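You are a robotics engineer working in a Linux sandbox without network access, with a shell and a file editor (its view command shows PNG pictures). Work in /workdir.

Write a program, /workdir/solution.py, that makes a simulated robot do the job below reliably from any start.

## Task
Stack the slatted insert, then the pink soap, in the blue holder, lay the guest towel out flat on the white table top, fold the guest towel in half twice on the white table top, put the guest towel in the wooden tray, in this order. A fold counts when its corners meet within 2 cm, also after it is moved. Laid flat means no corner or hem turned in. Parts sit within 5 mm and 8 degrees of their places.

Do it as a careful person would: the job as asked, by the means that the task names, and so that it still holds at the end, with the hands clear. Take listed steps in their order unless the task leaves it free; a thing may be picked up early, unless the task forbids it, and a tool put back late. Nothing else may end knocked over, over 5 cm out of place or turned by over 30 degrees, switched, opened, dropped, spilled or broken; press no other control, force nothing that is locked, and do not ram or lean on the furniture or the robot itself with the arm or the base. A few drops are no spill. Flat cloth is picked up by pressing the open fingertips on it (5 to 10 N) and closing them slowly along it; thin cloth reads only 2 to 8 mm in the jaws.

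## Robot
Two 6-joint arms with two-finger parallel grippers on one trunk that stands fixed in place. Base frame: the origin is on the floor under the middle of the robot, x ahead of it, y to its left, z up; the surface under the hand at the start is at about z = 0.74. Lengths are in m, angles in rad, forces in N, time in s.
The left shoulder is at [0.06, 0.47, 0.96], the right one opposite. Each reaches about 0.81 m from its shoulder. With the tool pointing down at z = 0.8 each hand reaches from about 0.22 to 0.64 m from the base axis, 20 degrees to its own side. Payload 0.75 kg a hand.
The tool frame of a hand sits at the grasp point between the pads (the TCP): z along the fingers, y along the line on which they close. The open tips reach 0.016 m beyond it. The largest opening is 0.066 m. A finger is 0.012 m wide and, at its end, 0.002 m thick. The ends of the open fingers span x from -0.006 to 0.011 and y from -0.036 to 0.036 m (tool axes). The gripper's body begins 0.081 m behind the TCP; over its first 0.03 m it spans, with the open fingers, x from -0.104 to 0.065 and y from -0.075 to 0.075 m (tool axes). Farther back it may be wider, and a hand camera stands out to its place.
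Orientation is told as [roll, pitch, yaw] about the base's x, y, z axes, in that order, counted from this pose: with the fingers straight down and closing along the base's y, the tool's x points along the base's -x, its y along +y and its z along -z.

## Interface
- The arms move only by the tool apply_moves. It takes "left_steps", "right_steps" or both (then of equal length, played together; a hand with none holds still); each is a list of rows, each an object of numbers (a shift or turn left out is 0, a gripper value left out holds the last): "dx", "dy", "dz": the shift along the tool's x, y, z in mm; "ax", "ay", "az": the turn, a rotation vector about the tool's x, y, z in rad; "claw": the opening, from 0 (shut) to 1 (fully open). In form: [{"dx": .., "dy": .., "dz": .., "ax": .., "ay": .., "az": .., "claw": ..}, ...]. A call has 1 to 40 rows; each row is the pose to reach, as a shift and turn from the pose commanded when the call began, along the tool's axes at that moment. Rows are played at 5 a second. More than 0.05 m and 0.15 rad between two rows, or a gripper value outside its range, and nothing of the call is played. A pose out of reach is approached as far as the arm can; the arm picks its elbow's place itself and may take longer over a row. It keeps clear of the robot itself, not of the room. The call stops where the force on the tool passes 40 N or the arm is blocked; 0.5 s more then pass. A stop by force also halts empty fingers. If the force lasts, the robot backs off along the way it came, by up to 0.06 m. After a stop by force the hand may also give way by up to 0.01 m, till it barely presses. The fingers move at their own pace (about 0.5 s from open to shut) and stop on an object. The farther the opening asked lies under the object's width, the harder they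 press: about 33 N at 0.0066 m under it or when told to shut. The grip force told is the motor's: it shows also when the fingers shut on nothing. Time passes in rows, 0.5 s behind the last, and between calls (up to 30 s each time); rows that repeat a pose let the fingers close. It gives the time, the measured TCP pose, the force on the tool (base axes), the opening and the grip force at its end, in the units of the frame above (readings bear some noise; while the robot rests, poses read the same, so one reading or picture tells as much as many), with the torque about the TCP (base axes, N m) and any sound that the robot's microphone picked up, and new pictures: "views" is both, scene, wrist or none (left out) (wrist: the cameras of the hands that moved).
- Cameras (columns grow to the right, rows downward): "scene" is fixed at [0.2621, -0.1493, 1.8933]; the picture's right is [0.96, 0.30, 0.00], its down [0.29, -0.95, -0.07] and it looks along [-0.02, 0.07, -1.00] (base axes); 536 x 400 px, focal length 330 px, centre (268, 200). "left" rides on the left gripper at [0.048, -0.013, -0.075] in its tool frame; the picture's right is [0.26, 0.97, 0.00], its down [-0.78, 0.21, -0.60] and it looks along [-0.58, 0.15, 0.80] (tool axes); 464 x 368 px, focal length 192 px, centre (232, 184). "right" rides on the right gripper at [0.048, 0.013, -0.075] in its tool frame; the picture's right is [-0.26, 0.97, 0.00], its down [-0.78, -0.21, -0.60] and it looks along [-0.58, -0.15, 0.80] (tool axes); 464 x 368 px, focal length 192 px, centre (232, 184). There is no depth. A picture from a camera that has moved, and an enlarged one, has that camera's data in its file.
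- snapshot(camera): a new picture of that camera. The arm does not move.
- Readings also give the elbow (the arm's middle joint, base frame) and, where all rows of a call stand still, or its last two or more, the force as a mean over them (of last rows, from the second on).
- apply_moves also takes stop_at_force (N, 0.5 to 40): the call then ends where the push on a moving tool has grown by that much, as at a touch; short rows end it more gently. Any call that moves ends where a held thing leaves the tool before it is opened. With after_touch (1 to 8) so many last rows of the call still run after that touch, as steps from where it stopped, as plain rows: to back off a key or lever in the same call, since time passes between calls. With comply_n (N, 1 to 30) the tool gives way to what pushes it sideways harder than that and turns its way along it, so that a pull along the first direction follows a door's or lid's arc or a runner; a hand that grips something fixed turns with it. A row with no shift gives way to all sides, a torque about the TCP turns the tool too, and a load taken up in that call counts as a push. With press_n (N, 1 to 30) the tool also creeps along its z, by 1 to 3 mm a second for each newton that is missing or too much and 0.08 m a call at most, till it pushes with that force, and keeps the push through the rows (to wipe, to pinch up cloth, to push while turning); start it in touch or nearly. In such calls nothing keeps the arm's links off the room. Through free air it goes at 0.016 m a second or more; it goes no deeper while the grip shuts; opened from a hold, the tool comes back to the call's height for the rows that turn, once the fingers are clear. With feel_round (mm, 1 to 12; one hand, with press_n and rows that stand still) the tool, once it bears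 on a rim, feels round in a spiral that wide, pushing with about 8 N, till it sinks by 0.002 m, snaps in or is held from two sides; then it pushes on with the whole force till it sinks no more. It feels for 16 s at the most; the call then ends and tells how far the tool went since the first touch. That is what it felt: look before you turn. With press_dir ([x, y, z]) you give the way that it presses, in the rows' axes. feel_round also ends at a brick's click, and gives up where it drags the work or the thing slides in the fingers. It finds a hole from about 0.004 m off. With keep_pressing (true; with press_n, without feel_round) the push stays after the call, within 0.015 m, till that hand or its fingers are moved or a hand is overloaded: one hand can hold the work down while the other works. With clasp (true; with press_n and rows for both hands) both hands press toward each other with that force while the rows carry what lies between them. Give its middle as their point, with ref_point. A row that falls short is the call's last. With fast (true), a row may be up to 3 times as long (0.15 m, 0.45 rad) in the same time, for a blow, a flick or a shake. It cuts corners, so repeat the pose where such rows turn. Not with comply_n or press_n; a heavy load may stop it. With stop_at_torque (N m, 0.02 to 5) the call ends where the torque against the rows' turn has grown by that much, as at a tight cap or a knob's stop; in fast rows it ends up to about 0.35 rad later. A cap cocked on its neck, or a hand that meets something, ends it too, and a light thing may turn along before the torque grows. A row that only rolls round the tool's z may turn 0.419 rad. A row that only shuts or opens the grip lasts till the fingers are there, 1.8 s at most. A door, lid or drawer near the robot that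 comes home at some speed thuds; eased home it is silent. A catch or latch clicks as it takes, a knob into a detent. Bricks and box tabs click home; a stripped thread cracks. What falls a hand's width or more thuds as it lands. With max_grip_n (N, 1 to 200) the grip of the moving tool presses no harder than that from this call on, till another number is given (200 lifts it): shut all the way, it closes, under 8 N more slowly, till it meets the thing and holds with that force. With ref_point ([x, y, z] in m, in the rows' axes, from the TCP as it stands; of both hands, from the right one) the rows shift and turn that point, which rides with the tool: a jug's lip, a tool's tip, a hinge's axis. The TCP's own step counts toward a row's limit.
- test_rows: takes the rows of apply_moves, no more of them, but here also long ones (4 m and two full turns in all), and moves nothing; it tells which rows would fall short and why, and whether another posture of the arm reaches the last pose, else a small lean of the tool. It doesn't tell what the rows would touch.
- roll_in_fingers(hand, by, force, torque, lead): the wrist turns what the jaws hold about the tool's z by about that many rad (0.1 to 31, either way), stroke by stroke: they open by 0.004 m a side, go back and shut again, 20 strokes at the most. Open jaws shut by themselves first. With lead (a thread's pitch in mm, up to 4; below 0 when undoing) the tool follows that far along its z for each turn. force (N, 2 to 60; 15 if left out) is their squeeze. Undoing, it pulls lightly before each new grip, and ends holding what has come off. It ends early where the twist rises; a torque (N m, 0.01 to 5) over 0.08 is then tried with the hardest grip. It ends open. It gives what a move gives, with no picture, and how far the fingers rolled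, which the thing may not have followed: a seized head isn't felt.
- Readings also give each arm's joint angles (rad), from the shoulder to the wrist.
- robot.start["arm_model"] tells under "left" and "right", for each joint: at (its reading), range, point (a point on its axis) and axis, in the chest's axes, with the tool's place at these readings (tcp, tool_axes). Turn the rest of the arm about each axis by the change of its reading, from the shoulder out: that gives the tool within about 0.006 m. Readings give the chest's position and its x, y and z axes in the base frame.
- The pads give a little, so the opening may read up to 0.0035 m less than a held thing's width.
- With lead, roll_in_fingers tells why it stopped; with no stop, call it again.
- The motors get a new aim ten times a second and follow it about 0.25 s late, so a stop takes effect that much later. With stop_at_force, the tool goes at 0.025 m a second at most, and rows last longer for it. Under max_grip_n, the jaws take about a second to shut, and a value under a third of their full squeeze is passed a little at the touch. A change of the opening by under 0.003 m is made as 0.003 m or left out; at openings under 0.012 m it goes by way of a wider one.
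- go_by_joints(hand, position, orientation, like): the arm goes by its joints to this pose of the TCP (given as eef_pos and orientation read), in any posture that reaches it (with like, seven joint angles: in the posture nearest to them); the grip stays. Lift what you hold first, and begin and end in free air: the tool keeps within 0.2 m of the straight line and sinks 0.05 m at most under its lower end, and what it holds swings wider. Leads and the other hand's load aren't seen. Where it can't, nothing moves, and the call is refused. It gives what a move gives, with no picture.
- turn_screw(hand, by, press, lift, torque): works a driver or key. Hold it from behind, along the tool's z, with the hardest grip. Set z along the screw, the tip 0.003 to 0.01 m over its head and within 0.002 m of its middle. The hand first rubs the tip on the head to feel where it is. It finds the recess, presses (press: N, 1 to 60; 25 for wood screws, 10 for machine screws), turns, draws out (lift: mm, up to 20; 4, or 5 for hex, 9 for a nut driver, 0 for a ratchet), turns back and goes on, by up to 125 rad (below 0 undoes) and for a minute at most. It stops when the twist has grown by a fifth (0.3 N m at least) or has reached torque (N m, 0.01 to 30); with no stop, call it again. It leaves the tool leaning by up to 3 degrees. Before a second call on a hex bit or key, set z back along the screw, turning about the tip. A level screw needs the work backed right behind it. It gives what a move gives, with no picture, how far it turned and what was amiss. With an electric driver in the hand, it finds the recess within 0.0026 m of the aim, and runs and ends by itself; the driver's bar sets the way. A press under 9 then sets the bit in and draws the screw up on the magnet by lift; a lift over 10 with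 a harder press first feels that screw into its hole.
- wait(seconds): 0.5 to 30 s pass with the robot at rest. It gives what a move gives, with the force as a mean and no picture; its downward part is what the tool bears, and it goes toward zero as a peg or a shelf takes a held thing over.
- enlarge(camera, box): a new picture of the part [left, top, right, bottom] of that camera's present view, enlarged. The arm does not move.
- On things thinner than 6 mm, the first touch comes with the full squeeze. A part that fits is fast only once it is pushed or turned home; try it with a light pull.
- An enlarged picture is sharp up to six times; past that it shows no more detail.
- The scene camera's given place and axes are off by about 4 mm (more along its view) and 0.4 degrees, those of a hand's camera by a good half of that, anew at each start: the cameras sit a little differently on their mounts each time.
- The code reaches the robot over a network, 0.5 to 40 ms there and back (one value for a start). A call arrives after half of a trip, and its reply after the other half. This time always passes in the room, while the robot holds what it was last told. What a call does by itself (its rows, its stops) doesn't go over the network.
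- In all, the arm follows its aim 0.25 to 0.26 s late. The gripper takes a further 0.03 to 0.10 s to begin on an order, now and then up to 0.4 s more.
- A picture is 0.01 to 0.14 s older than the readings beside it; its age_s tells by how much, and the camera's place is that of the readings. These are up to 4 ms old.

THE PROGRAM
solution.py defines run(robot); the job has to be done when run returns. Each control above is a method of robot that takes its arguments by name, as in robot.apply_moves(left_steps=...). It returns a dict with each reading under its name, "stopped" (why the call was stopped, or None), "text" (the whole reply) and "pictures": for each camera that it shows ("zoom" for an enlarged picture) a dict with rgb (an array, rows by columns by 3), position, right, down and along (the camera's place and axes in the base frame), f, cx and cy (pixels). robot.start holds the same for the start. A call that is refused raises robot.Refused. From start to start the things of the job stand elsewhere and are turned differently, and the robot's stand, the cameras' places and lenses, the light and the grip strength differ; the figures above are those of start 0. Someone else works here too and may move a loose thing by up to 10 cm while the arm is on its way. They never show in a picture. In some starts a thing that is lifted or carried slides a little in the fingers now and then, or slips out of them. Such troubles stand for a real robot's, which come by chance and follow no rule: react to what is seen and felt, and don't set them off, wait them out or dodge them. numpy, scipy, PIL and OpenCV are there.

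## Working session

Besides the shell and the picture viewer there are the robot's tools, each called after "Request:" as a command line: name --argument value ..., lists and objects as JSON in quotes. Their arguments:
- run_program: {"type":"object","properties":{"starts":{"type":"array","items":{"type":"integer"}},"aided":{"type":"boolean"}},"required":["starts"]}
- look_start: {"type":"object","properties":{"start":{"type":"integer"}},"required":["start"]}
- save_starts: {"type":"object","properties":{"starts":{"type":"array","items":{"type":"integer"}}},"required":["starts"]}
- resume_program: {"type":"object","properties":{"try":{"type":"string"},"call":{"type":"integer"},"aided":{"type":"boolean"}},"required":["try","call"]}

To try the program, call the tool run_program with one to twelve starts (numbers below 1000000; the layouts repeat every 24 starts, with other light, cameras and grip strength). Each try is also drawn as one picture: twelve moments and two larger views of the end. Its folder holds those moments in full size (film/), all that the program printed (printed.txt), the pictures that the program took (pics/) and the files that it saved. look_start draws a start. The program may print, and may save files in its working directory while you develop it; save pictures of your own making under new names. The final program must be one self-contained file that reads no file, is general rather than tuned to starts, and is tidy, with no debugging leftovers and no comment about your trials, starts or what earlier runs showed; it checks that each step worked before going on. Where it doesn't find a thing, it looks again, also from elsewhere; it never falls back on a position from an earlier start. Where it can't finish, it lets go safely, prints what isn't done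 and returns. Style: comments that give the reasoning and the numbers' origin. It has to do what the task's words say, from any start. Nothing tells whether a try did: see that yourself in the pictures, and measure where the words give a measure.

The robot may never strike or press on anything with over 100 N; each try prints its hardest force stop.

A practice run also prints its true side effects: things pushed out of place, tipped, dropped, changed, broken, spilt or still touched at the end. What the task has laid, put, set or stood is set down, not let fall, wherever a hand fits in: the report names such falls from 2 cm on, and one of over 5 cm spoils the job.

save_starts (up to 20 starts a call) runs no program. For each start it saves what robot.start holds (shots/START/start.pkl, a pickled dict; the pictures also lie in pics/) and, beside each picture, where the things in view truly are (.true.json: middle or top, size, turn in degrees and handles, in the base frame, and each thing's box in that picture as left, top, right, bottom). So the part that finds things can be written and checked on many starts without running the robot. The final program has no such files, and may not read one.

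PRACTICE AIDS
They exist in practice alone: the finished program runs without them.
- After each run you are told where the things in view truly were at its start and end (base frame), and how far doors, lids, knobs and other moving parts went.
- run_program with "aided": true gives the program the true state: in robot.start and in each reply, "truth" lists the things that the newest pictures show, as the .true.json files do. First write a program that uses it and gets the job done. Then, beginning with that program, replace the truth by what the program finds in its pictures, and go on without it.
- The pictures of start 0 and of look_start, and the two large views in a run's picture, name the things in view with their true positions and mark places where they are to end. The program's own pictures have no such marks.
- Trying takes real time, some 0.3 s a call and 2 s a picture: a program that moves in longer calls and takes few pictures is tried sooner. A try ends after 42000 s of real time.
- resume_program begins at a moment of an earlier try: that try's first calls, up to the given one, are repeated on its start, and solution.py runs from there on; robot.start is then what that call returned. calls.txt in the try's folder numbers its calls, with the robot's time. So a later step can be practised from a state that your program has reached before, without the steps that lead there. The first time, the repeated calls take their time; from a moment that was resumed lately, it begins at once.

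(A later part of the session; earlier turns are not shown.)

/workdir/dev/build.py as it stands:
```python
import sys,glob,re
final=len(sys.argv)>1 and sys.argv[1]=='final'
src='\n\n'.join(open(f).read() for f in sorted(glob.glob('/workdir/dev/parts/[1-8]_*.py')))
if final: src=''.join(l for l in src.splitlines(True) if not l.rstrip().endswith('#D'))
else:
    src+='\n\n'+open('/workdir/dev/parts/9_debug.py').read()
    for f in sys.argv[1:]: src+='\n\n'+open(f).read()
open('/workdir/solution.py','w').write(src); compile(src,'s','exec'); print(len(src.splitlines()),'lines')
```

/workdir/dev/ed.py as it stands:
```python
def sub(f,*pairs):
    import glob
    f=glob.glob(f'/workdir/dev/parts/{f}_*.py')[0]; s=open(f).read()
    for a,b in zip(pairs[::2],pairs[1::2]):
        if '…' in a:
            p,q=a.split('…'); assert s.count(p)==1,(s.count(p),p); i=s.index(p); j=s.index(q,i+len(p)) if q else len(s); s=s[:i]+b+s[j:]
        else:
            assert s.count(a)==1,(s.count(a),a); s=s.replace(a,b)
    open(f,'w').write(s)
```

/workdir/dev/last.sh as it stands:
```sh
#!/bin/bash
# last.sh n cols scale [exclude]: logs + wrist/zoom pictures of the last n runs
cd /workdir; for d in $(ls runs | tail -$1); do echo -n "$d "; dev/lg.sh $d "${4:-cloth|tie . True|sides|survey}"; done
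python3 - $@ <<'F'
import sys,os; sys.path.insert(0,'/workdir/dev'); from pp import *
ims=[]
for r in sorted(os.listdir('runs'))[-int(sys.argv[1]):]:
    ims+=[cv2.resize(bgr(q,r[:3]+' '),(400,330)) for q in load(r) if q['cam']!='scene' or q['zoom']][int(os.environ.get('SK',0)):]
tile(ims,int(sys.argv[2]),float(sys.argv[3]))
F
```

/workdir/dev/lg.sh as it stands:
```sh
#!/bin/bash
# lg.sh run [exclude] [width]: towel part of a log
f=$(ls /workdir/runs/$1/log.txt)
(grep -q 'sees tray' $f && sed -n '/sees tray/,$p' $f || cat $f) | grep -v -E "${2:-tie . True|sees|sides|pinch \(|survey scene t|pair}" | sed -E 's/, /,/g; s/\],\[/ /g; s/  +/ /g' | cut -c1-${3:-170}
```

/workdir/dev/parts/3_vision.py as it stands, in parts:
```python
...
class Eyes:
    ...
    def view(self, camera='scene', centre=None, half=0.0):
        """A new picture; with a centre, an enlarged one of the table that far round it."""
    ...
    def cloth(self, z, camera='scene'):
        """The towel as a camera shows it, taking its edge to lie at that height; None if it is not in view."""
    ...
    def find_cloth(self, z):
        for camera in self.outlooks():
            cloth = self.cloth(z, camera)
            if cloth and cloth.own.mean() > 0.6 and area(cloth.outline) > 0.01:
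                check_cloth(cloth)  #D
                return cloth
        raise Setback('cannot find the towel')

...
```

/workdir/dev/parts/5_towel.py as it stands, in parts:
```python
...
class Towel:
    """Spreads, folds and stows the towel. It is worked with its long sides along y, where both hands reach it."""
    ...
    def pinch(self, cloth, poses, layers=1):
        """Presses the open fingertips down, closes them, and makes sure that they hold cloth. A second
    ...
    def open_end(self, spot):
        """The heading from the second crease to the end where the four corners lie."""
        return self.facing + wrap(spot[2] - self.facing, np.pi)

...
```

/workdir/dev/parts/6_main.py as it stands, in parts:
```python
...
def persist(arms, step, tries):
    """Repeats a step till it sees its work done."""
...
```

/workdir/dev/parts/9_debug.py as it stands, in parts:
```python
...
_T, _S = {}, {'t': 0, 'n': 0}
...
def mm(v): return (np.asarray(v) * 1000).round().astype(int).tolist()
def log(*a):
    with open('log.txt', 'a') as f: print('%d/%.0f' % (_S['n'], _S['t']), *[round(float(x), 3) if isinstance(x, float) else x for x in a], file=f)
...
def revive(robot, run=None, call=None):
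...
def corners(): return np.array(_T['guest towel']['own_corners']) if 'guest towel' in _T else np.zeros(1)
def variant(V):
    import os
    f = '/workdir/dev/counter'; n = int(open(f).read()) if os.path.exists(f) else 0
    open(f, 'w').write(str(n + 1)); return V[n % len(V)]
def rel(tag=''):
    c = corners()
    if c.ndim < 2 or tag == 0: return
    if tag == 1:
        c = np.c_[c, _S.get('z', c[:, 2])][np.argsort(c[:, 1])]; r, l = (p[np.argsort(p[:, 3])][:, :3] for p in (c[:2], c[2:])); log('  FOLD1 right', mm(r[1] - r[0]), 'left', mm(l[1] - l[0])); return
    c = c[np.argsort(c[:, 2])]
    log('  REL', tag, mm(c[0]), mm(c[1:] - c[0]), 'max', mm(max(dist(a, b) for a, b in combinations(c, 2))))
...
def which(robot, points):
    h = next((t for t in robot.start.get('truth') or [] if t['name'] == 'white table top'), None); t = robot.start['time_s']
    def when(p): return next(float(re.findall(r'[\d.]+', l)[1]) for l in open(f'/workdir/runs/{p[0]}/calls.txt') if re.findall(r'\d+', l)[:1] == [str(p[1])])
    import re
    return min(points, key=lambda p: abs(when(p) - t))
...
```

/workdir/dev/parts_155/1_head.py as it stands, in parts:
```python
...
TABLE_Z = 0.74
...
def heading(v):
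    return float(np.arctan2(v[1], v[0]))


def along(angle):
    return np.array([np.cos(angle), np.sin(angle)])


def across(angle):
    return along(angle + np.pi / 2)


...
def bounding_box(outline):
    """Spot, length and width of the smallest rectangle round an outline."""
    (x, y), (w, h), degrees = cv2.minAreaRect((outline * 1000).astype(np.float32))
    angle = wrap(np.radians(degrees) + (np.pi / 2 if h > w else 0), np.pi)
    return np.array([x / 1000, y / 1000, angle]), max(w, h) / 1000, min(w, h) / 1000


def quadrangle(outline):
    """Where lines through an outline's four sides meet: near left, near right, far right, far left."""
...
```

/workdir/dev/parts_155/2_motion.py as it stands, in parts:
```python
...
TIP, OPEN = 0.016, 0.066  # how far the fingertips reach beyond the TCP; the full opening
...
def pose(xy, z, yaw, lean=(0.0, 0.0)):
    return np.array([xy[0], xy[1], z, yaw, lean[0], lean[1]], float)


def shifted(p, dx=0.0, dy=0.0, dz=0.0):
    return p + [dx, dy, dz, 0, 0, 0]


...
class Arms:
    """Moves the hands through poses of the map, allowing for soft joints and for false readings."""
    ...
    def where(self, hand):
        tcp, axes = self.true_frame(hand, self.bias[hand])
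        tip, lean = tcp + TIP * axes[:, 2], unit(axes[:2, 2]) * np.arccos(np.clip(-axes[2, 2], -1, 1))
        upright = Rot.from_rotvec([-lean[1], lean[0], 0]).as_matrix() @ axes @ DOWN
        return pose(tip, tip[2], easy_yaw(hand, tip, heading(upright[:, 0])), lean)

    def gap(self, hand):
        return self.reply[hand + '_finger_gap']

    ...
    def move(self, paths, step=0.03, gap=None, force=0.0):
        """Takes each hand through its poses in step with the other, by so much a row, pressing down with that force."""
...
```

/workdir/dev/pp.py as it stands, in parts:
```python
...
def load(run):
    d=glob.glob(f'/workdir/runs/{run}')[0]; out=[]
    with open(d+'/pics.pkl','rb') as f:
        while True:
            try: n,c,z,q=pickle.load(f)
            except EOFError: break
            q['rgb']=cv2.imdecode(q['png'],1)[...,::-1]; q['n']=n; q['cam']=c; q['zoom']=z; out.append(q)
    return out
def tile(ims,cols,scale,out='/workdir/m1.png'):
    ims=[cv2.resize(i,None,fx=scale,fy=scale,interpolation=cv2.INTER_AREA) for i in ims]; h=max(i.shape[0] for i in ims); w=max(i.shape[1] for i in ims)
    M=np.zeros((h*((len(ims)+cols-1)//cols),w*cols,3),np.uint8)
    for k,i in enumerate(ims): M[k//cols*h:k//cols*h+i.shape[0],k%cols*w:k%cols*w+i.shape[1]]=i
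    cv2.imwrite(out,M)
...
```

```bash
cd /workdir; python3 - <<'E'
import glob,re
for f in sorted(glob.glob('runs/1[3-5][5-7]_start*/log.txt')):
    L=open(f).read().splitlines()
    for i,l in enumerate(L):
        if ' pinch (' in l and re.search(r'-(79\d|800|78\d)\]',l):
            f1=[x for x in L[max(0,i-8):i] if 'FOLD1' in x]
            tie=[x for x in L[max(0,i-3):i] if ' tie ' in x]
            b=[x for x in L[i-1:i] if 'bear' in x]
            print(f[5:8],f.split('start')[1][:2].strip('/'),l.split('/')[0],re.sub(r'\s+','',' '.join([x.split('left')[1] for x in f1]+['|'+x.split('tie l ')[1].split('rest')[0] for x in tie]+['|'+x.split('bear')[1] for x in b]+['|',l.split("'l',")[1]])),L[i+1].split(None,1)[1][:30].strip())
E
```

```text
135 6 359 [-5,-8,4]|True[-1,-4,3,-6,-2,-1]|[407,174,746,-1593,-18,-800],[0,2,9],18.8) gaps [114]
136 17 319 [-12,-4,3]|True[1,-4,1,-14,-5,-1]|[394,264,746,-1535,29,-799],[0,1,4],19.5) peek shut [392, 266, 749, -158
137 0 264 [6,-7,8]|True[5,-6,5,2,2,-13]|[387,191,746,-1537,27,-800],[0,3,2],13.4) peek shut [386, 193, 748, -158
137 22 261 [-1,-7,6]|True[4,-8,0,-4,-1,-5]|[406,194,746,-1609,-31,-799],[-1,4,-3],17.3) peek shut [399, 197, 742, -166
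137 3 281 [4,-3,4]|True[0,-4,-1,-18,-6,5]|[385,295,746,-1525,37,-799],[0,4,5],17.7) peek shut [385, 298, 751, -157
137 8 260 [8,-6,2]|True[0,-2,4,-11,3,1]|[378,188,746,-1516,44,-799],[2,1,6],13.4) peek shut [379, 190, 752, -156
155 1 229 [-40,14,0]|True[2,-1,3,25,2,-19]|2.0[751][9.9]|[398,229,746,-1612,-33,-799],[1,3,4],17.4) gaps [97]
155 1 444 [13,-11,10]|True[-2,-6,4,-11,-7,-1]|2.0[750][10.9]|[386,239,746,-1510,48,-799],[1,3,4],16.1) gaps [121]
155 10 245 [-3,-6,6]|True[7,-8,3,-13,1,-14]|2.0[746][12.2]|[395,296,746,-1454,93,-795],[1,2,0],18.2) gaps [59]
155 10 264 [9,-1,4]|True[-2,3,2,1,1,2]|2.0[750][13.3]|[395,300,746,-1461,88,-795],[1,3,3],17.6) gaps [122]
155 14 269 [5,0,4]|True[3,-6,1,-15,-5,-1]|2.0[751][12.7]|[399,306,746,-1400,136,-788],[0,2,5],16.8) gaps [122]
155 18 361 [5,-8,3]|True[2,-6,6,-11,-3,-3]|2.0[751][8.8]|[402,193,746,-1622,-41,-799],[0,3,5],15.3) gaps [70]
155 2 315 [-7,12,0]|True[3,-3,3,0,3,-6]|2.0[754][9.6]|[397,168,746,-1597,-21,-800],[2,2,8],15.7) gaps [55]
155 2 333 [-38,7,0]|True[1,-1,-1,-11,4,3]|2.0[754][9.6]|[398,172,746,-1600,-23,-800],[1,2,8],16.8) gaps [82]
155 21 287 [3,-10,7]|True[-1,-6,0,-2,-12,4]|2.0[753][11.0]|[417,213,746,-1513,46,-799],[1,3,7],15.1) gaps [119]
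155 4 308 [30,1,3]|True[-1,-4,1,4,-11,1]|2.0[754][8.6]|[388,172,746,-1565,5,-800],[2,4,6],15.3) gaps [67]
155 4 326 [51,2,2]|True[2,1,3,-12,-4,5]|2.0[755][10.8]|[389,183,746,-1573,-2,-800],[2,4,8],15.1) gaps [103]
155 5 241 [1,-8,11]|True[0,-7,3,0,-5,-4]|2.0[750][11.0]|[408,180,746,-1577,-5,-800],[1,3,4],17.2) gaps [57]
155 5 259 [8,-3,3]|True[-3,3,4,0,-2,-2]|2.0[756][9.8]|[412,181,746,-1594,-18,-800],[2,3,9],14.6) gaps [119]
155 9 326 [-21,15,1]|True[6,-7,4,-2,3,-16]|2.0[749][11.8]|[403,213,746,-1604,-26,-800],[0,3,3],16.9) gaps [32]
155 9 345 [-24,8,0]|True[1,0,-1,4,1,0]|2.0[748][11.9]|[399,216,746,-1589,-15,-800],[0,3,2],15.3) gaps [58]
155 9 364 [-24,8,0]|True[0,0,0,0,1,1]|2.0[748][9.3]|[397,219,746,-1581,-8,-800],[-1,5,0],16.2) gaps [38]
155 9 382 [-20,9,0]|True[0,0,0,1,3,0]|2.0[747][13.1]|[388,222,746,-1548,18,-800],[1,2,1],16.9) gaps [85]
155 9 627 [6,-12,3]|True[5,-7,0,-15,6,-4]|2.0[749][16.6]|[391,209,746,-1592,-17,-800],[0,3,3],16.2) !! left stopped in row 3 (left
155 9 646 [11,-11,1]|True[0,0,0,-4,0,3]|2.0[749][12.7]|[392,207,746,-1595,-19,-800],[-1,1,3],14.5) !! left stopped in row 3 (left
155 9 663 [-17,9,0]|True[0,0,1,-2,0,3]|2.0[750][16.2]|[391,206,746,-1592,-17,-800],[-1,3,4],18.0) !! left stopped in row 3 (left
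155 9 680 [-16,9,0]|True[0,0,0,-1,-2,3]|2.0[750][20.4]|[390,207,746,-1591,-16,-800],[0,3,4],18.6) !! left stopped in row 3 (left
155 9 696 [-17,8,0]|True[0,0,0,-1,-2,2]|2.0[751][16.2]|[390,206,746,-1590,-15,-800],[0,2,5],15.7) !! left stopped in row 3 (left
155 9 713 [-20,8,0]|True[0,1,0,0,-1,3]|2.0[751][15.0]|[390,206,746,-1590,-15,-800],[0,2,5],16.7) !! left stopped in row 3 (left
155 9 729 [-20,8,0]|True[0,0,0,0,-1,3]|2.0[752][15.8]|[390,206,746,-1588,-14,-800],[1,3,6],17.0) !! left stopped in row 3 (left
155 9 745 [-23,7,0]|True[0,0,0,3,0,2]|2.0[752][17.5]|[388,205,746,-1583,-10,-800],[-1,3,6],19.7) !! left stopped in row 3 (left
155 9 761 [-21,6,0]|True[0,0,1,0,0,2]|2.0[753][15.4]|[387,206,746,-1580,-7,-800],[1,3,7],17.3) gaps [0]
155 9 777 [-19,6,0]|True[0,-1,-1,1,1,2]|2.0[752][19.8]|[385,206,746,-1570,1,-800],[0,3,6],15.4) !! left stopped in row 3 (left
155 9 793 [-22,6,0]|True[0,0,0,2,1,1]|2.0[752][16.3]|[382,206,746,-1559,10,-800],[-1,3,6],17.4) gaps [49]
```

```bash
cd /workdir; cat > dev/x15.py <<'E'
PTS = [('155_start10', 234), ('155_start5', 231), ('155_start9', 616), ('155_start18', 350), ('155_start21', 276)]
def fold2(self, cloth):
    arms = self.arms; depth, lean, short = V = variant(VS); log('V', V)
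    near_left, near_right, far_right, far_left = quadrangle(cloth.outline)
    left, right = (near_left + far_left) / 2, (near_right + far_right) / 2
    way = heading(right - left)
    def on_strip(end, ahead, z, pitch): return pose(end + along(way) * ahead + across(way) * 0.006, z, way, along(way) * pitch)
    try: self.pinch(cloth, {LEFT: on_strip(left, depth, TABLE_Z + 0.006, lean)}, layers=2)
    finally: self.eyes.view(LEFT)
    way, right = -np.pi / 2, np.array([0.39, 0.11])
    arms.move({LEFT: [on_strip(left, -0.03, 0.78, lean - .1), on_strip(right, -0.34, 0.86, 0.4)]})
    drawn = self.eyes.cloth(cloth.z)
    near_left, near_right, far_right, far_left = quadrangle(drawn.outline[drawn.outline[:, 1] < drawn.outline[:, 1].min() + 0.12])
    right, way = (near_right + far_right) / 2, heading(far_right - near_right) - np.pi / 2
    arms.move({LEFT: [on_strip(right, *stage) for stage in ((-0.30, 0.88, 0.3), (-0.20, 0.89, -0.2), (-0.12, 0.86, -0.5), (-short, 0.79, -0.65))]})
    log('gap', mm(arms.gap(LEFT) * 10))
    arms.jaws([LEFT], OPEN)
    arms.move({LEFT: on_strip(right, 0.0, 0.84, -0.45)}, step=0.01)
    arms.move({LEFT: on_strip(right, -0.03, 0.92, 0.0)})
Towel.fold_across = fold2
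_j = Arms.jaws
def jaws(self, hands, gap):
    if gap == 0: _S['objs'][0].view(LEFT)
    _j(self, hands, gap)
Arms.jaws = jaws
def run(robot):
    arms, eyes, towel, stack = revive(robot, *which(robot, PTS))
    persist(arms, towel.step, 1); c = eyes.find_cloth(.752); rel(towel.folds)
VS = [(.028, .8, .045)]
E
echo 0 > dev/counter; python3 dev/build.py dev/x15.py
```

```text
1409 lines
```

Request:
resume_program --try "155_start10" --call 234 --aided true

```text
start 10: the program ran to its end; ended at 369 s after 29 calls; force stops 0; side effects: none; picture: runs/177_start10/film.png
truly, at the start (base frame, m): soap holder middle [0.489, 0.285, 0.748], turned -95.0 degrees; slatted insert middle [0.632, 0.187, 0.748], turned -7.0 degrees; guest soap middle [0.435, -0.005, 0.753], turned 109.0 degrees; guest towel middle [0.308, 0.351, 0.761], its own corners [[0.324, 0.444, 0.743], [0.26, 0.33, 0.743], [0.316, 0.203, 0.743], [0.397, 0.438, 0.743]], 28% lying open; white table top top [0.52, -0.02, 0.74], turned -90.0 degrees; towel tray top [0.397, -0.25, 0.746], turned -64.0 degrees; wooden tray middle [0.397, -0.25, 0.751], turned -64.0 degrees
truly, at the end (base frame, m): soap holder middle [0.549, 0.513, 0.748], turned -95.0 degrees; slatted insert middle [0.55, 0.514, 0.754], turned 85.0 degrees; guest soap middle [0.549, 0.512, 0.776], turned 85.0 degrees; guest towel middle [0.406, 0.241, 0.752], its own corners [[0.474, 0.149, 0.744], [0.48, 0.16, 0.765], [0.484, 0.156, 0.76], [0.475, 0.15, 0.75]], 26% lying open; white table top top [0.52, -0.02, 0.74], turned -90.0 degrees; towel tray top [0.397, -0.25, 0.746], turned -64.0 degrees; wooden tray middle [0.397, -0.25, 0.751], turned -64.0 degrees
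```

Request:
resume_program --try "155_start5" --call 231 --aided true

```text
start 5: the program ran to its end; ended at 385 s after 28 calls; force stops 0; side effects: none; picture: runs/178_start5/film.png
truly, at the start (base frame, m): soap holder middle [0.702, 0.304, 0.748], turned 30.0 degrees; slatted insert middle [0.549, 0.301, 0.748], turned -95.0 degrees; guest soap middle [0.593, 0.037, 0.753], turned -121.0 degrees; guest towel middle [0.312, 0.338, 0.758], its own corners [[0.318, 0.448, 0.743], [0.258, 0.33, 0.743], [0.284, 0.201, 0.743], [0.409, 0.437, 0.744]], 38% lying open; white table top top [0.52, -0.02, 0.74], turned -90.0 degrees; towel tray top [0.496, -0.392, 0.746], turned -65.0 degrees; wooden tray middle [0.496, -0.392, 0.751], turned -65.0 degrees
truly, at the end (base frame, m): soap holder middle [0.594, 0.507, 0.748], turned 31.0 degrees; slatted insert middle [0.593, 0.509, 0.754], turned -149.0 degrees; guest soap middle [0.594, 0.505, 0.776], turned -149.0 degrees; guest towel middle [0.406, 0.221, 0.753], its own corners [[0.487, 0.132, 0.754], [0.475, 0.131, 0.747], [0.466, 0.13, 0.743], [0.48, 0.136, 0.763]], 28% lying open; white table top top [0.52, -0.02, 0.74], turned -90.0 degrees; towel tray top [0.496, -0.392, 0.746], turned -65.0 degrees
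```

Request:
resume_program --try "155_start9" --call 616 --aided true

```text
start 9: the program ran to its end; ended at 920 s after 28 calls; force stops 0; side effects: none; picture: runs/179_start9/film.png
truly, at the start (base frame, m): soap holder middle [0.679, 0.233, 0.748], turned 64.0 degrees; slatted insert middle [0.6, 0.363, 0.748], turned 54.0 degrees; guest soap middle [0.387, 0.231, 0.753], turned 150.0 degrees; guest towel middle [0.35, 0.427, 0.762], its own corners [[0.361, 0.525, 0.743], [0.303, 0.405, 0.743], [0.282, 0.377, 0.763], [0.445, 0.513, 0.743]], 26% lying open; white table top top [0.52, 0.08, 0.74], turned -90.0 degrees; towel tray top [0.44, -0.329, 0.746], turned -110.0 degrees; wooden tray middle [0.44, -0.329, 0.751], turned -110.0 degrees
truly, at the end (base frame, m): soap holder middle [0.576, 0.472, 0.748], turned -5.0 degrees; slatted insert middle [0.576, 0.474, 0.754], turned -5.0 degrees; guest soap middle [0.576, 0.473, 0.776], turned 176.0 degrees; guest towel middle [0.38, 0.238, 0.753], its own corners [[0.441, 0.133, 0.753], [0.443, 0.15, 0.765], [0.443, 0.157, 0.769], [0.441, 0.137, 0.743]], 26% lying open; white table top top [0.52, 0.08, 0.74], turned -90.0 degrees; towel tray top [0.44, -0.329, 0.746], turned -110.0 degrees
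```

```bash
cd /workdir; dev/last.sh 3 6 0.6 "survey|sees|peek|cloth|sides"
```

```text
177_start10 238/337 FOLD1 right [-7,2,5] left [-3,-6,6]
238/337 V (0.028,0.8,0.045)
240/341 tie l True [7,-8,3,-12,2,-14] rest [1,3] 115
246/347 bear 2.0 [748] [12.5]
248/348 pinch ('l',[396,286,746,-1454,93,-795 0,2,2],17.3)
251/353 gaps [118]
256/359 gap 116
263/369 REL 2 [474,149,744] [[1,1,6 10,7,16 6,11,21]] max 13
178_start5 235/354 FOLD1 right [8,1,3] left [1,-8,11]
235/354 V (0.028,0.8,0.045)
237/358 tie l True [0,-6,3,-4,-4,-2] rest [1,2] 103
242/363 bear 2.0 [751] [9.5]
244/364 pinch ('l',[408,170,746,-1578,-5,-800 1,3,4],17.5)
247/370 gaps [84]
252/376 gap 78
259/385 REL 2 [466,130,743] [[9,1,4 21,2,11 14,6,20]] max 21
179_start9 620/891 FOLD1 right [-1,-4,10] left [6,-12,3]
620/891 V (0.028,0.8,0.045)
622/895 tie l True [6,-7,0,-14,6,-4] rest [1,2] 113
627/900 bear 2.0 [753] [12.4]
629/902 pinch ('l',[390,199,746,-1592,-17,-800 0,2,6],15.6)
632/906 gaps [108]
637/912 gap 104
644/920 REL 2 [441,137,743] [[0,-4,10 2,13,22 2,20,26]] max 24
```

View /workdir/m1.png

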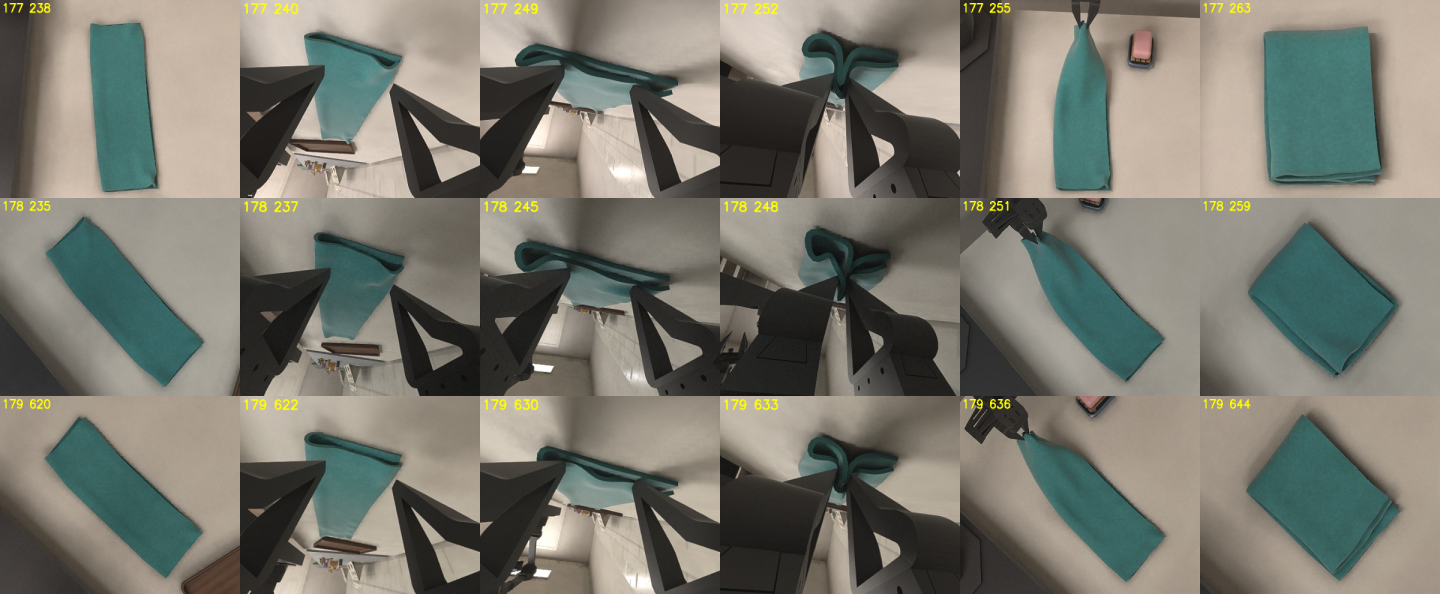

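```bash
cd /workdir
cd dev; python3 - <<'E'
from ed import sub
sub(5,"on_strip(left, 0.018,","on_strip(left, 0.028,","(-0.035, 0.79, -0.65)","(-0.037, 0.79, -0.65)","Let go 35 mm","Let go 37 mm")
E
cat > x16.py <<'E'
PTS = [('155_start10', 234), ('155_start5', 231), ('155_start9', 616), ('155_start18', 350), ('155_start21', 276)]
def lowviews(towel):
    arms, eyes = towel.arms, towel.eyes
    cloth = eyes.find_cloth(.755); rel(2)
    spot, length, width = bounding_box(cloth.outline); end = towel.open_end(spot)
    corner = spot[:2] + along(end) * length / 2 + across(end) * width / 2
    for k, a in enumerate((0.25, 0.785, 1.32)):
        yaw = end - a
        p = pose(corner - along(yaw) * 0.10 + across(yaw) * 0.03, TABLE_Z + 0.02, yaw + .3, along(yaw + .3) * 0.95)
        arms.move({LEFT: [shifted(p, dz=.08), shifted(p, dz=.02)] if k == 0 else [shifted(arms.aim[LEFT], dz=.02), shifted(p, dz=.02)]})
        arms.move({LEFT: p}, step=.006)
        eyes.view(LEFT); v = eyes.view(LEFT, corner, 0.04)
        log('LOW', mm(v.origin), mm(arms.where(LEFT) - p), mm(corner), end)
        with open('low.pkl', 'ab') as o: _pk.dump((_S['n'], v.origin, v.axes, v.white, corner, end, corners()), o)
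def run(robot):
    arms, eyes, towel, stack = revive(robot, *which(robot, PTS))
    persist(arms, towel.step, 2); lowviews(towel)
E
cd ..; python3 dev/build.py dev/x16.py; cat dev/pp.py
```

```text
1397 lines
import pickle,sys,glob,cv2,numpy as np
def load(run):
    d=glob.glob(f'/workdir/runs/{run}')[0]; out=[]
    with open(d+'/pics.pkl','rb') as f:
        while True:
            try: n,c,z,q=pickle.load(f)
            except EOFError: break
            q['rgb']=cv2.imdecode(q['png'],1)[...,::-1]; q['n']=n; q['cam']=c; q['zoom']=z; out.append(q)
    return out
def tile(ims,cols,scale,out='/workdir/m1.png'):
    ims=[cv2.resize(i,None,fx=scale,fy=scale,interpolation=cv2.INTER_AREA) for i in ims]; h=max(i.shape[0] for i in ims); w=max(i.shape[1] for i in ims)
    M=np.zeros((h*((len(ims)+cols-1)//cols),w*cols,3),np.uint8)
    for k,i in enumerate(ims): M[k//cols*h:k//cols*h+i.shape[0],k%cols*w:k%cols*w+i.shape[1]]=i
    cv2.imwrite(out,M)
def bgr(q,tag=''):
    im=np.ascontiguousarray(q['rgb'][...,::-1]); cv2.putText(im,tag+str(q['n']),(4,24),0,.8,(0,255,255),2); return im
if __name__=='__main__':  # pp.py cols scale run:n,n,n run:n-n ...
    ims=[]
    for a in sys.argv[3:]:
        r,ns=a.split(':'); P=load(r.replace('s','_start'))
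        for n in ns.split(','):
            k=n.rstrip('zw'); lo,hi=(k.split('-')*2)[:2]
            ims+=[bgr(q,r.split('s')[1]+':') for q in P if int(lo)<=q['n']<=int(hi) and (n[-1]!='z' or q['zoom']) and (n[-1]!='w' or q['cam']!='scene')]
    tile(ims,int(sys.argv[1]),float(sys.argv[2]))
```

Request:
resume_program --try "155_start5" --call 231 --aided true

```text
start 5: the program ran to its end; ended at 421 s after 55 calls; force stops 0; side effects: none; picture: runs/180_start5/film.png
truly, at the start (base frame, m): soap holder middle [0.702, 0.304, 0.748], turned 30.0 degrees; slatted insert middle [0.549, 0.301, 0.748], turned -95.0 degrees; guest soap middle [0.593, 0.037, 0.753], turned -121.0 degrees; guest towel middle [0.312, 0.338, 0.758], its own corners [[0.318, 0.448, 0.743], [0.258, 0.33, 0.743], [0.284, 0.201, 0.743], [0.409, 0.437, 0.744]], 38% lying open; white table top top [0.52, -0.02, 0.74], turned -90.0 degrees; towel tray top [0.496, -0.392, 0.746], turned -65.0 degrees; wooden tray middle [0.496, -0.392, 0.751], turned -65.0 degrees
truly, at the end (base frame, m): soap holder middle [0.594, 0.507, 0.748], turned 31.0 degrees; slatted insert middle [0.593, 0.509, 0.754], turned -149.0 degrees; guest soap middle [0.594, 0.505, 0.776], turned -149.0 degrees; guest towel middle [0.412, 0.045, 0.753], its own corners [[0.495, 0.135, 0.753], [0.486, 0.125, 0.748], [0.488, 0.116, 0.743], [0.491, 0.128, 0.759]], 27% lying open; white table top top [0.52, -0.02, 0.74], turned -90.0 degrees; towel tray top [0.496, -0.392, 0.746], turned -65.0 degrees
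```

Request:
resume_program --try "155_start9" --call 616 --aided true

```text
start 9: the program ran to its end; ended at 956 s after 60 calls; force stops 0; side effects: none; picture: runs/181_start9/film.png
truly, at the start (base frame, m): soap holder middle [0.679, 0.233, 0.748], turned 64.0 degrees; slatted insert middle [0.6, 0.363, 0.748], turned 54.0 degrees; guest soap middle [0.387, 0.231, 0.753], turned 150.0 degrees; guest towel middle [0.35, 0.427, 0.762], its own corners [[0.361, 0.525, 0.743], [0.303, 0.405, 0.743], [0.282, 0.377, 0.763], [0.445, 0.513, 0.743]], 26% lying open; white table top top [0.52, 0.08, 0.74], turned -90.0 degrees; towel tray top [0.44, -0.329, 0.746], turned -110.0 degrees; wooden tray middle [0.44, -0.329, 0.751], turned -110.0 degrees
truly, at the end (base frame, m): soap holder middle [0.576, 0.472, 0.748], turned -5.0 degrees; slatted insert middle [0.576, 0.474, 0.754], turned -5.0 degrees; guest soap middle [0.576, 0.473, 0.776], turned 176.0 degrees; guest towel middle [0.413, 0.069, 0.752], its own corners [[0.521, 0.116, 0.751], [0.512, 0.118, 0.764], [0.508, 0.119, 0.769], [0.517, 0.116, 0.743]], 26% lying open; white table top top [0.52, 0.08, 0.74], turned -90.0 degrees; towel tray top [0.44, -0.329, 0.746], turned -110.0 degrees
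```

```bash
cd /workdir; SK=-7 dev/last.sh 2 7 0.55 "survey|sees|peek|cloth|sides|tie|bear|pinch"
```

```text
180_start5 235/354 FOLD1 right [8,1,3] left [1,-8,11]
246/369 gaps [90]
249/372 end [415,124] -1.507 0.009
250/376 low [-1,-2,1,1,1,-5]
257/384 REL 2 [467,126,743] [[9,1,5 18,-9,11 -36,93,32]] max 115
259/384 extent [274,695] 1232
274/406 REL 2 [488,116,743] [[-2,9,5 7,19,10 3,12,16]] max 20
278/414 LOW [310,131,774] [1,-1,-2,8,-10,-4] [503,138] 0.22
282/418 LOW [334,231,773] [0,1,-2,6,-2,5] [503,138] 0.22
283/420 !! left None ['row 7 (row 7: joint 6 at its end (1 is at the shoulder); short by 0.01 m and 0.07 rad)'] [ 0.484 0.241 0.78 -0.8 0.662 -0.681] [ 0.455 0.226 0.777 
284/421 !! left None ['row 1 (row 1: joint 6 at its end (1 is at the shoulder); short by 0.007 m and 0.035 rad)'] [ 0.484 0.241 0.76 -0.8 0.662 -0.681] [ 0.459 0.226 0.77
286/421 LOW [365,262,798] [-25,-15,19,289,141,264] [503,138] 0.22
181_start9 620/891 FOLD1 right [-1,-4,10] left [6,-12,3]
631/906 gaps [110]
634/908 end [375,125] -1.603 0.011
635/911 low [0,-3,1,-1,-1,-6]
642/920 REL 2 [441,137,743] [[0,-4,10 -1,3,23 0,9,28]] max 13
645/920 extent [350,618] -1251
664/944 REL 2 [517,116,743] [[4,0,8 -5,2,21 -9,3,26]] max 13
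668/950 LOW [342,178,773] [1,2,-2,6,-1,4] [521,106] -0.184
669/953 !! left None ['row 10 (row 10: joint 4,6 at its end (1 is at the shoulder); short by 0.01 m and 0.052 rad)'] [ 0.489 0.206 0.78 -0.669 0.745 -0.589] [ 0.472 0.202
670/954 !! left None ['row 1 (row 1: joint 4,6 at its end (1 is at the shoulder); short by 0.008 m and 0.035 rad)'] [ 0.489 0.206 0.76 -0.669 0.745 -0.589] [ 0.473 0.201 
672/954 LOW [380,239,793] [-16,-5,14,134,45,163] [521,106] -0.184
673/955 !! left None ['row 2 (row 2: joint 4,6 at its end (1 is at the shoulder); short by 0.01 m and 0.035 rad)'] [ 0.544 0.208 0.78 -1.204 0.341 -0.887] [ 0.474 0.201 0
674/956 !! left None ['row 1 (row 1: joint 4,6 at its end (1 is at the shoulder); short by 0.011 m and 0.035 rad)'] [ 0.544 0.208 0.76 -1.204 0.341 -0.887] [ 0.473 0.202 
676/956 LOW [381,242,807] [-71,-5,25,655,429,468] [521,106] -0.184
```

View /workdir/m1.png

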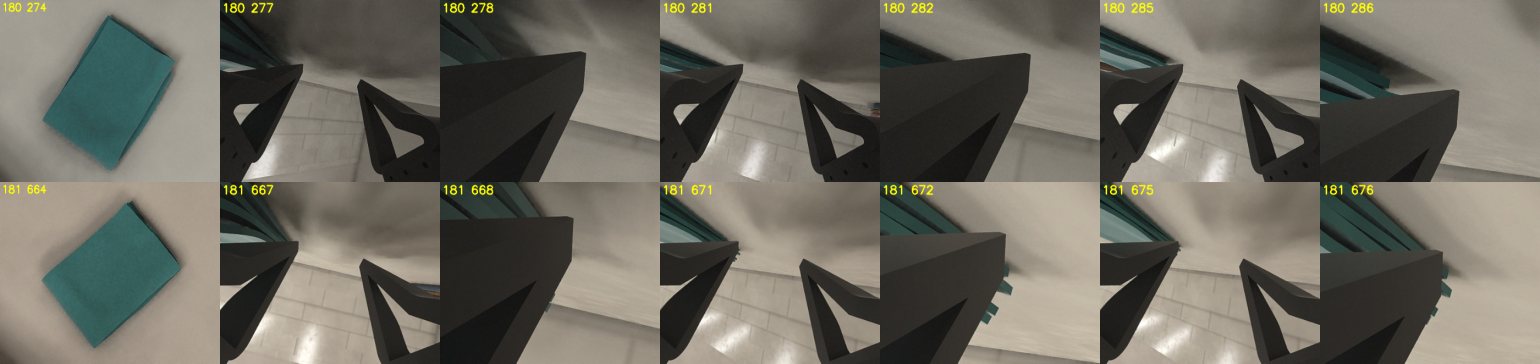

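```bash
cd /workdir; python3 - <<'E'
s=open('dev/x16.py').read()
a=s.index("    for k, a in enumerate"); b=s.index("        log('LOW'")
s=s[:a]+'''    for k, (a, back, z, lean) in enumerate(((0.25, .14, .015, .45), (0.785, .14, .015, .45), (1.32, .14, .015, .45), (1.57, .06, .04, 0), (2.36, .06, .04, 0), (2.36, -.04, .09, 0))):
        yaw = end - a
        p = pose(corner - along(yaw) * back, TABLE_Z + z, yaw, along(yaw) * lean)
        arms.move({LEFT: [shifted(p, dz=.08), shifted(p, dz=.02)] if k == 0 else [shifted(arms.aim[LEFT], dz=.02), shifted(p, dz=.02)]})
        arms.move({LEFT: p}, step=.006)
        eyes.view(LEFT); v = eyes.view(LEFT, corner, 0.04)
'''+s[b:]
open('dev/x16.py','w').write(s)
E
python3 dev/build.py dev/x16.py; cat > dev/lowv.py <<'E'
import sys,os,pickle; sys.path.insert(0,'/workdir/dev'); from pp import *
def lows(r):
    P={q['n']:q for q in load(r)}; out=[]
    with open(f'/workdir/runs/{r}/low.pkl','rb') as f:
        while True:
            try: x=pickle.load(f)
            except EOFError: return out
            out.append((P[x[0]],)+x[1:])
if __name__=='__main__':
    tile([cv2.resize(bgr(x[0],r[:3]+' '),(400,400)) for r in sorted(os.listdir('/workdir/runs'))[-int(sys.argv[1]):] for x in lows(r)],int(sys.argv[2]),float(sys.argv[3]))
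E
```

```text
1397 lines
```

Request:
resume_program --try "155_start5" --call 231 --aided true

```text
start 5: the program ran to its end; ended at 431 s after 67 calls; force stops 0; side effects: none; picture: runs/182_start5/film.png
truly, at the start (base frame, m): soap holder middle [0.702, 0.304, 0.748], turned 30.0 degrees; slatted insert middle [0.549, 0.301, 0.748], turned -95.0 degrees; guest soap middle [0.593, 0.037, 0.753], turned -121.0 degrees; guest towel middle [0.312, 0.338, 0.758], its own corners [[0.318, 0.448, 0.743], [0.258, 0.33, 0.743], [0.284, 0.201, 0.743], [0.409, 0.437, 0.744]], 38% lying open; white table top top [0.52, -0.02, 0.74], turned -90.0 degrees; towel tray top [0.496, -0.392, 0.746], turned -65.0 degrees; wooden tray middle [0.496, -0.392, 0.751], turned -65.0 degrees
truly, at the end (base frame, m): soap holder middle [0.594, 0.507, 0.748], turned 31.0 degrees; slatted insert middle [0.593, 0.509, 0.754], turned -149.0 degrees; guest soap middle [0.594, 0.505, 0.776], turned -149.0 degrees; guest towel middle [0.41, 0.044, 0.753], its own corners [[0.493, 0.135, 0.754], [0.486, 0.121, 0.748], [0.487, 0.112, 0.743], [0.491, 0.123, 0.759]], 27% lying open; white table top top [0.52, -0.02, 0.74], turned -90.0 degrees; towel tray top [0.496, -0.392, 0.746], turned -65.0 degrees
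```

Request:
resume_program --try "155_start9" --call 616 --aided true

```text
start 9: the program ran to its end; ended at 967 s after 72 calls; force stops 0; side effects: none; picture: runs/183_start9/film.png
truly, at the start (base frame, m): soap holder middle [0.679, 0.233, 0.748], turned 64.0 degrees; slatted insert middle [0.6, 0.363, 0.748], turned 54.0 degrees; guest soap middle [0.387, 0.231, 0.753], turned 150.0 degrees; guest towel middle [0.35, 0.427, 0.762], its own corners [[0.361, 0.525, 0.743], [0.303, 0.405, 0.743], [0.282, 0.377, 0.763], [0.445, 0.513, 0.743]], 26% lying open; white table top top [0.52, 0.08, 0.74], turned -90.0 degrees; towel tray top [0.44, -0.329, 0.746], turned -110.0 degrees; wooden tray middle [0.44, -0.329, 0.751], turned -110.0 degrees
truly, at the end (base frame, m): soap holder middle [0.576, 0.472, 0.748], turned -5.0 degrees; slatted insert middle [0.576, 0.474, 0.754], turned -5.0 degrees; guest soap middle [0.576, 0.473, 0.776], turned 176.0 degrees; guest towel middle [0.413, 0.069, 0.752], its own corners [[0.521, 0.115, 0.751], [0.514, 0.117, 0.762], [0.509, 0.117, 0.769], [0.516, 0.115, 0.743]], 26% lying open; white table top top [0.52, 0.08, 0.74], turned -90.0 degrees; towel tray top [0.44, -0.329, 0.746], turned -110.0 degrees; wooden tray middle [0.44, -0.329, 0.751], turned -110.0 degrees
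```

```bash
cd /workdir; for d in $(ls runs | tail -2); do dev/lg.sh $d "survey|sees|peek|cloth|sides|tie|bear|pinch|extent|FOLD" 100; done; python3 dev/lowv.py 2 6 0.62
```

```text
246/369 gaps [85]
249/372 end [405,123] -1.549 0.009
250/376 low [-1,-2,1,0,0,-5]
257/385 REL 2 [457,123,743] [[9,0,4 22,-9,12 -43,84,41]] max 113
274/407 REL 2 [487,112,743] [[-1,9,5 6,23,11 4,11,16]] max 24
278/412 LOW [276,136,813] [-3,4,-4,1,-13,10] [501,137] 0.211
282/416 LOW [304,249,814] [-5,2,-4,2,-19,0] [501,137] 0.211
286/420 LOW [392,331,814] [1,1,-2,-9,-2,-1] [501,137] 0.211
290/424 LOW [464,238,869] [-2,-1,-1,-1,0,2] [501,137] 0.211
294/428 LOW [549,235,869] [0,1,-1,-6,4,-1] [501,137] 0.211
298/430 LOW [492,148,920] [-2,-2,0,0,3,0] [501,137] 0.211
631/906 gaps [110]
634/908 end [375,125] -1.603 0.011
635/911 low [-1,-3,1,-1,0,-6]
642/920 REL 2 [441,137,743] [[0,-5,9 0,2,21 -1,8,27]] max 13
664/944 REL 2 [516,115,743] [[5,0,8 -2,2,19 -7,2,26]] max 12
668/949 LOW [314,190,815] [-2,2,-2,6,-4,7] [522,104] -0.196
672/953 LOW [391,281,816] [3,-1,1,-6,6,1] [522,104] -0.196
676/957 LOW [499,325,817] [2,-1,1,-6,9,-1] [522,104] -0.196
680/960 LOW [530,209,870] [0,-2,-1,5,3,2] [522,104] -0.196
684/964 LOW [604,172,873] [2,-3,2,-10,25,-13] [522,104] -0.196
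688/967 LOW [520,117,920] [-1,-2,-1,3,2,-1] [522,104] -0.196
```

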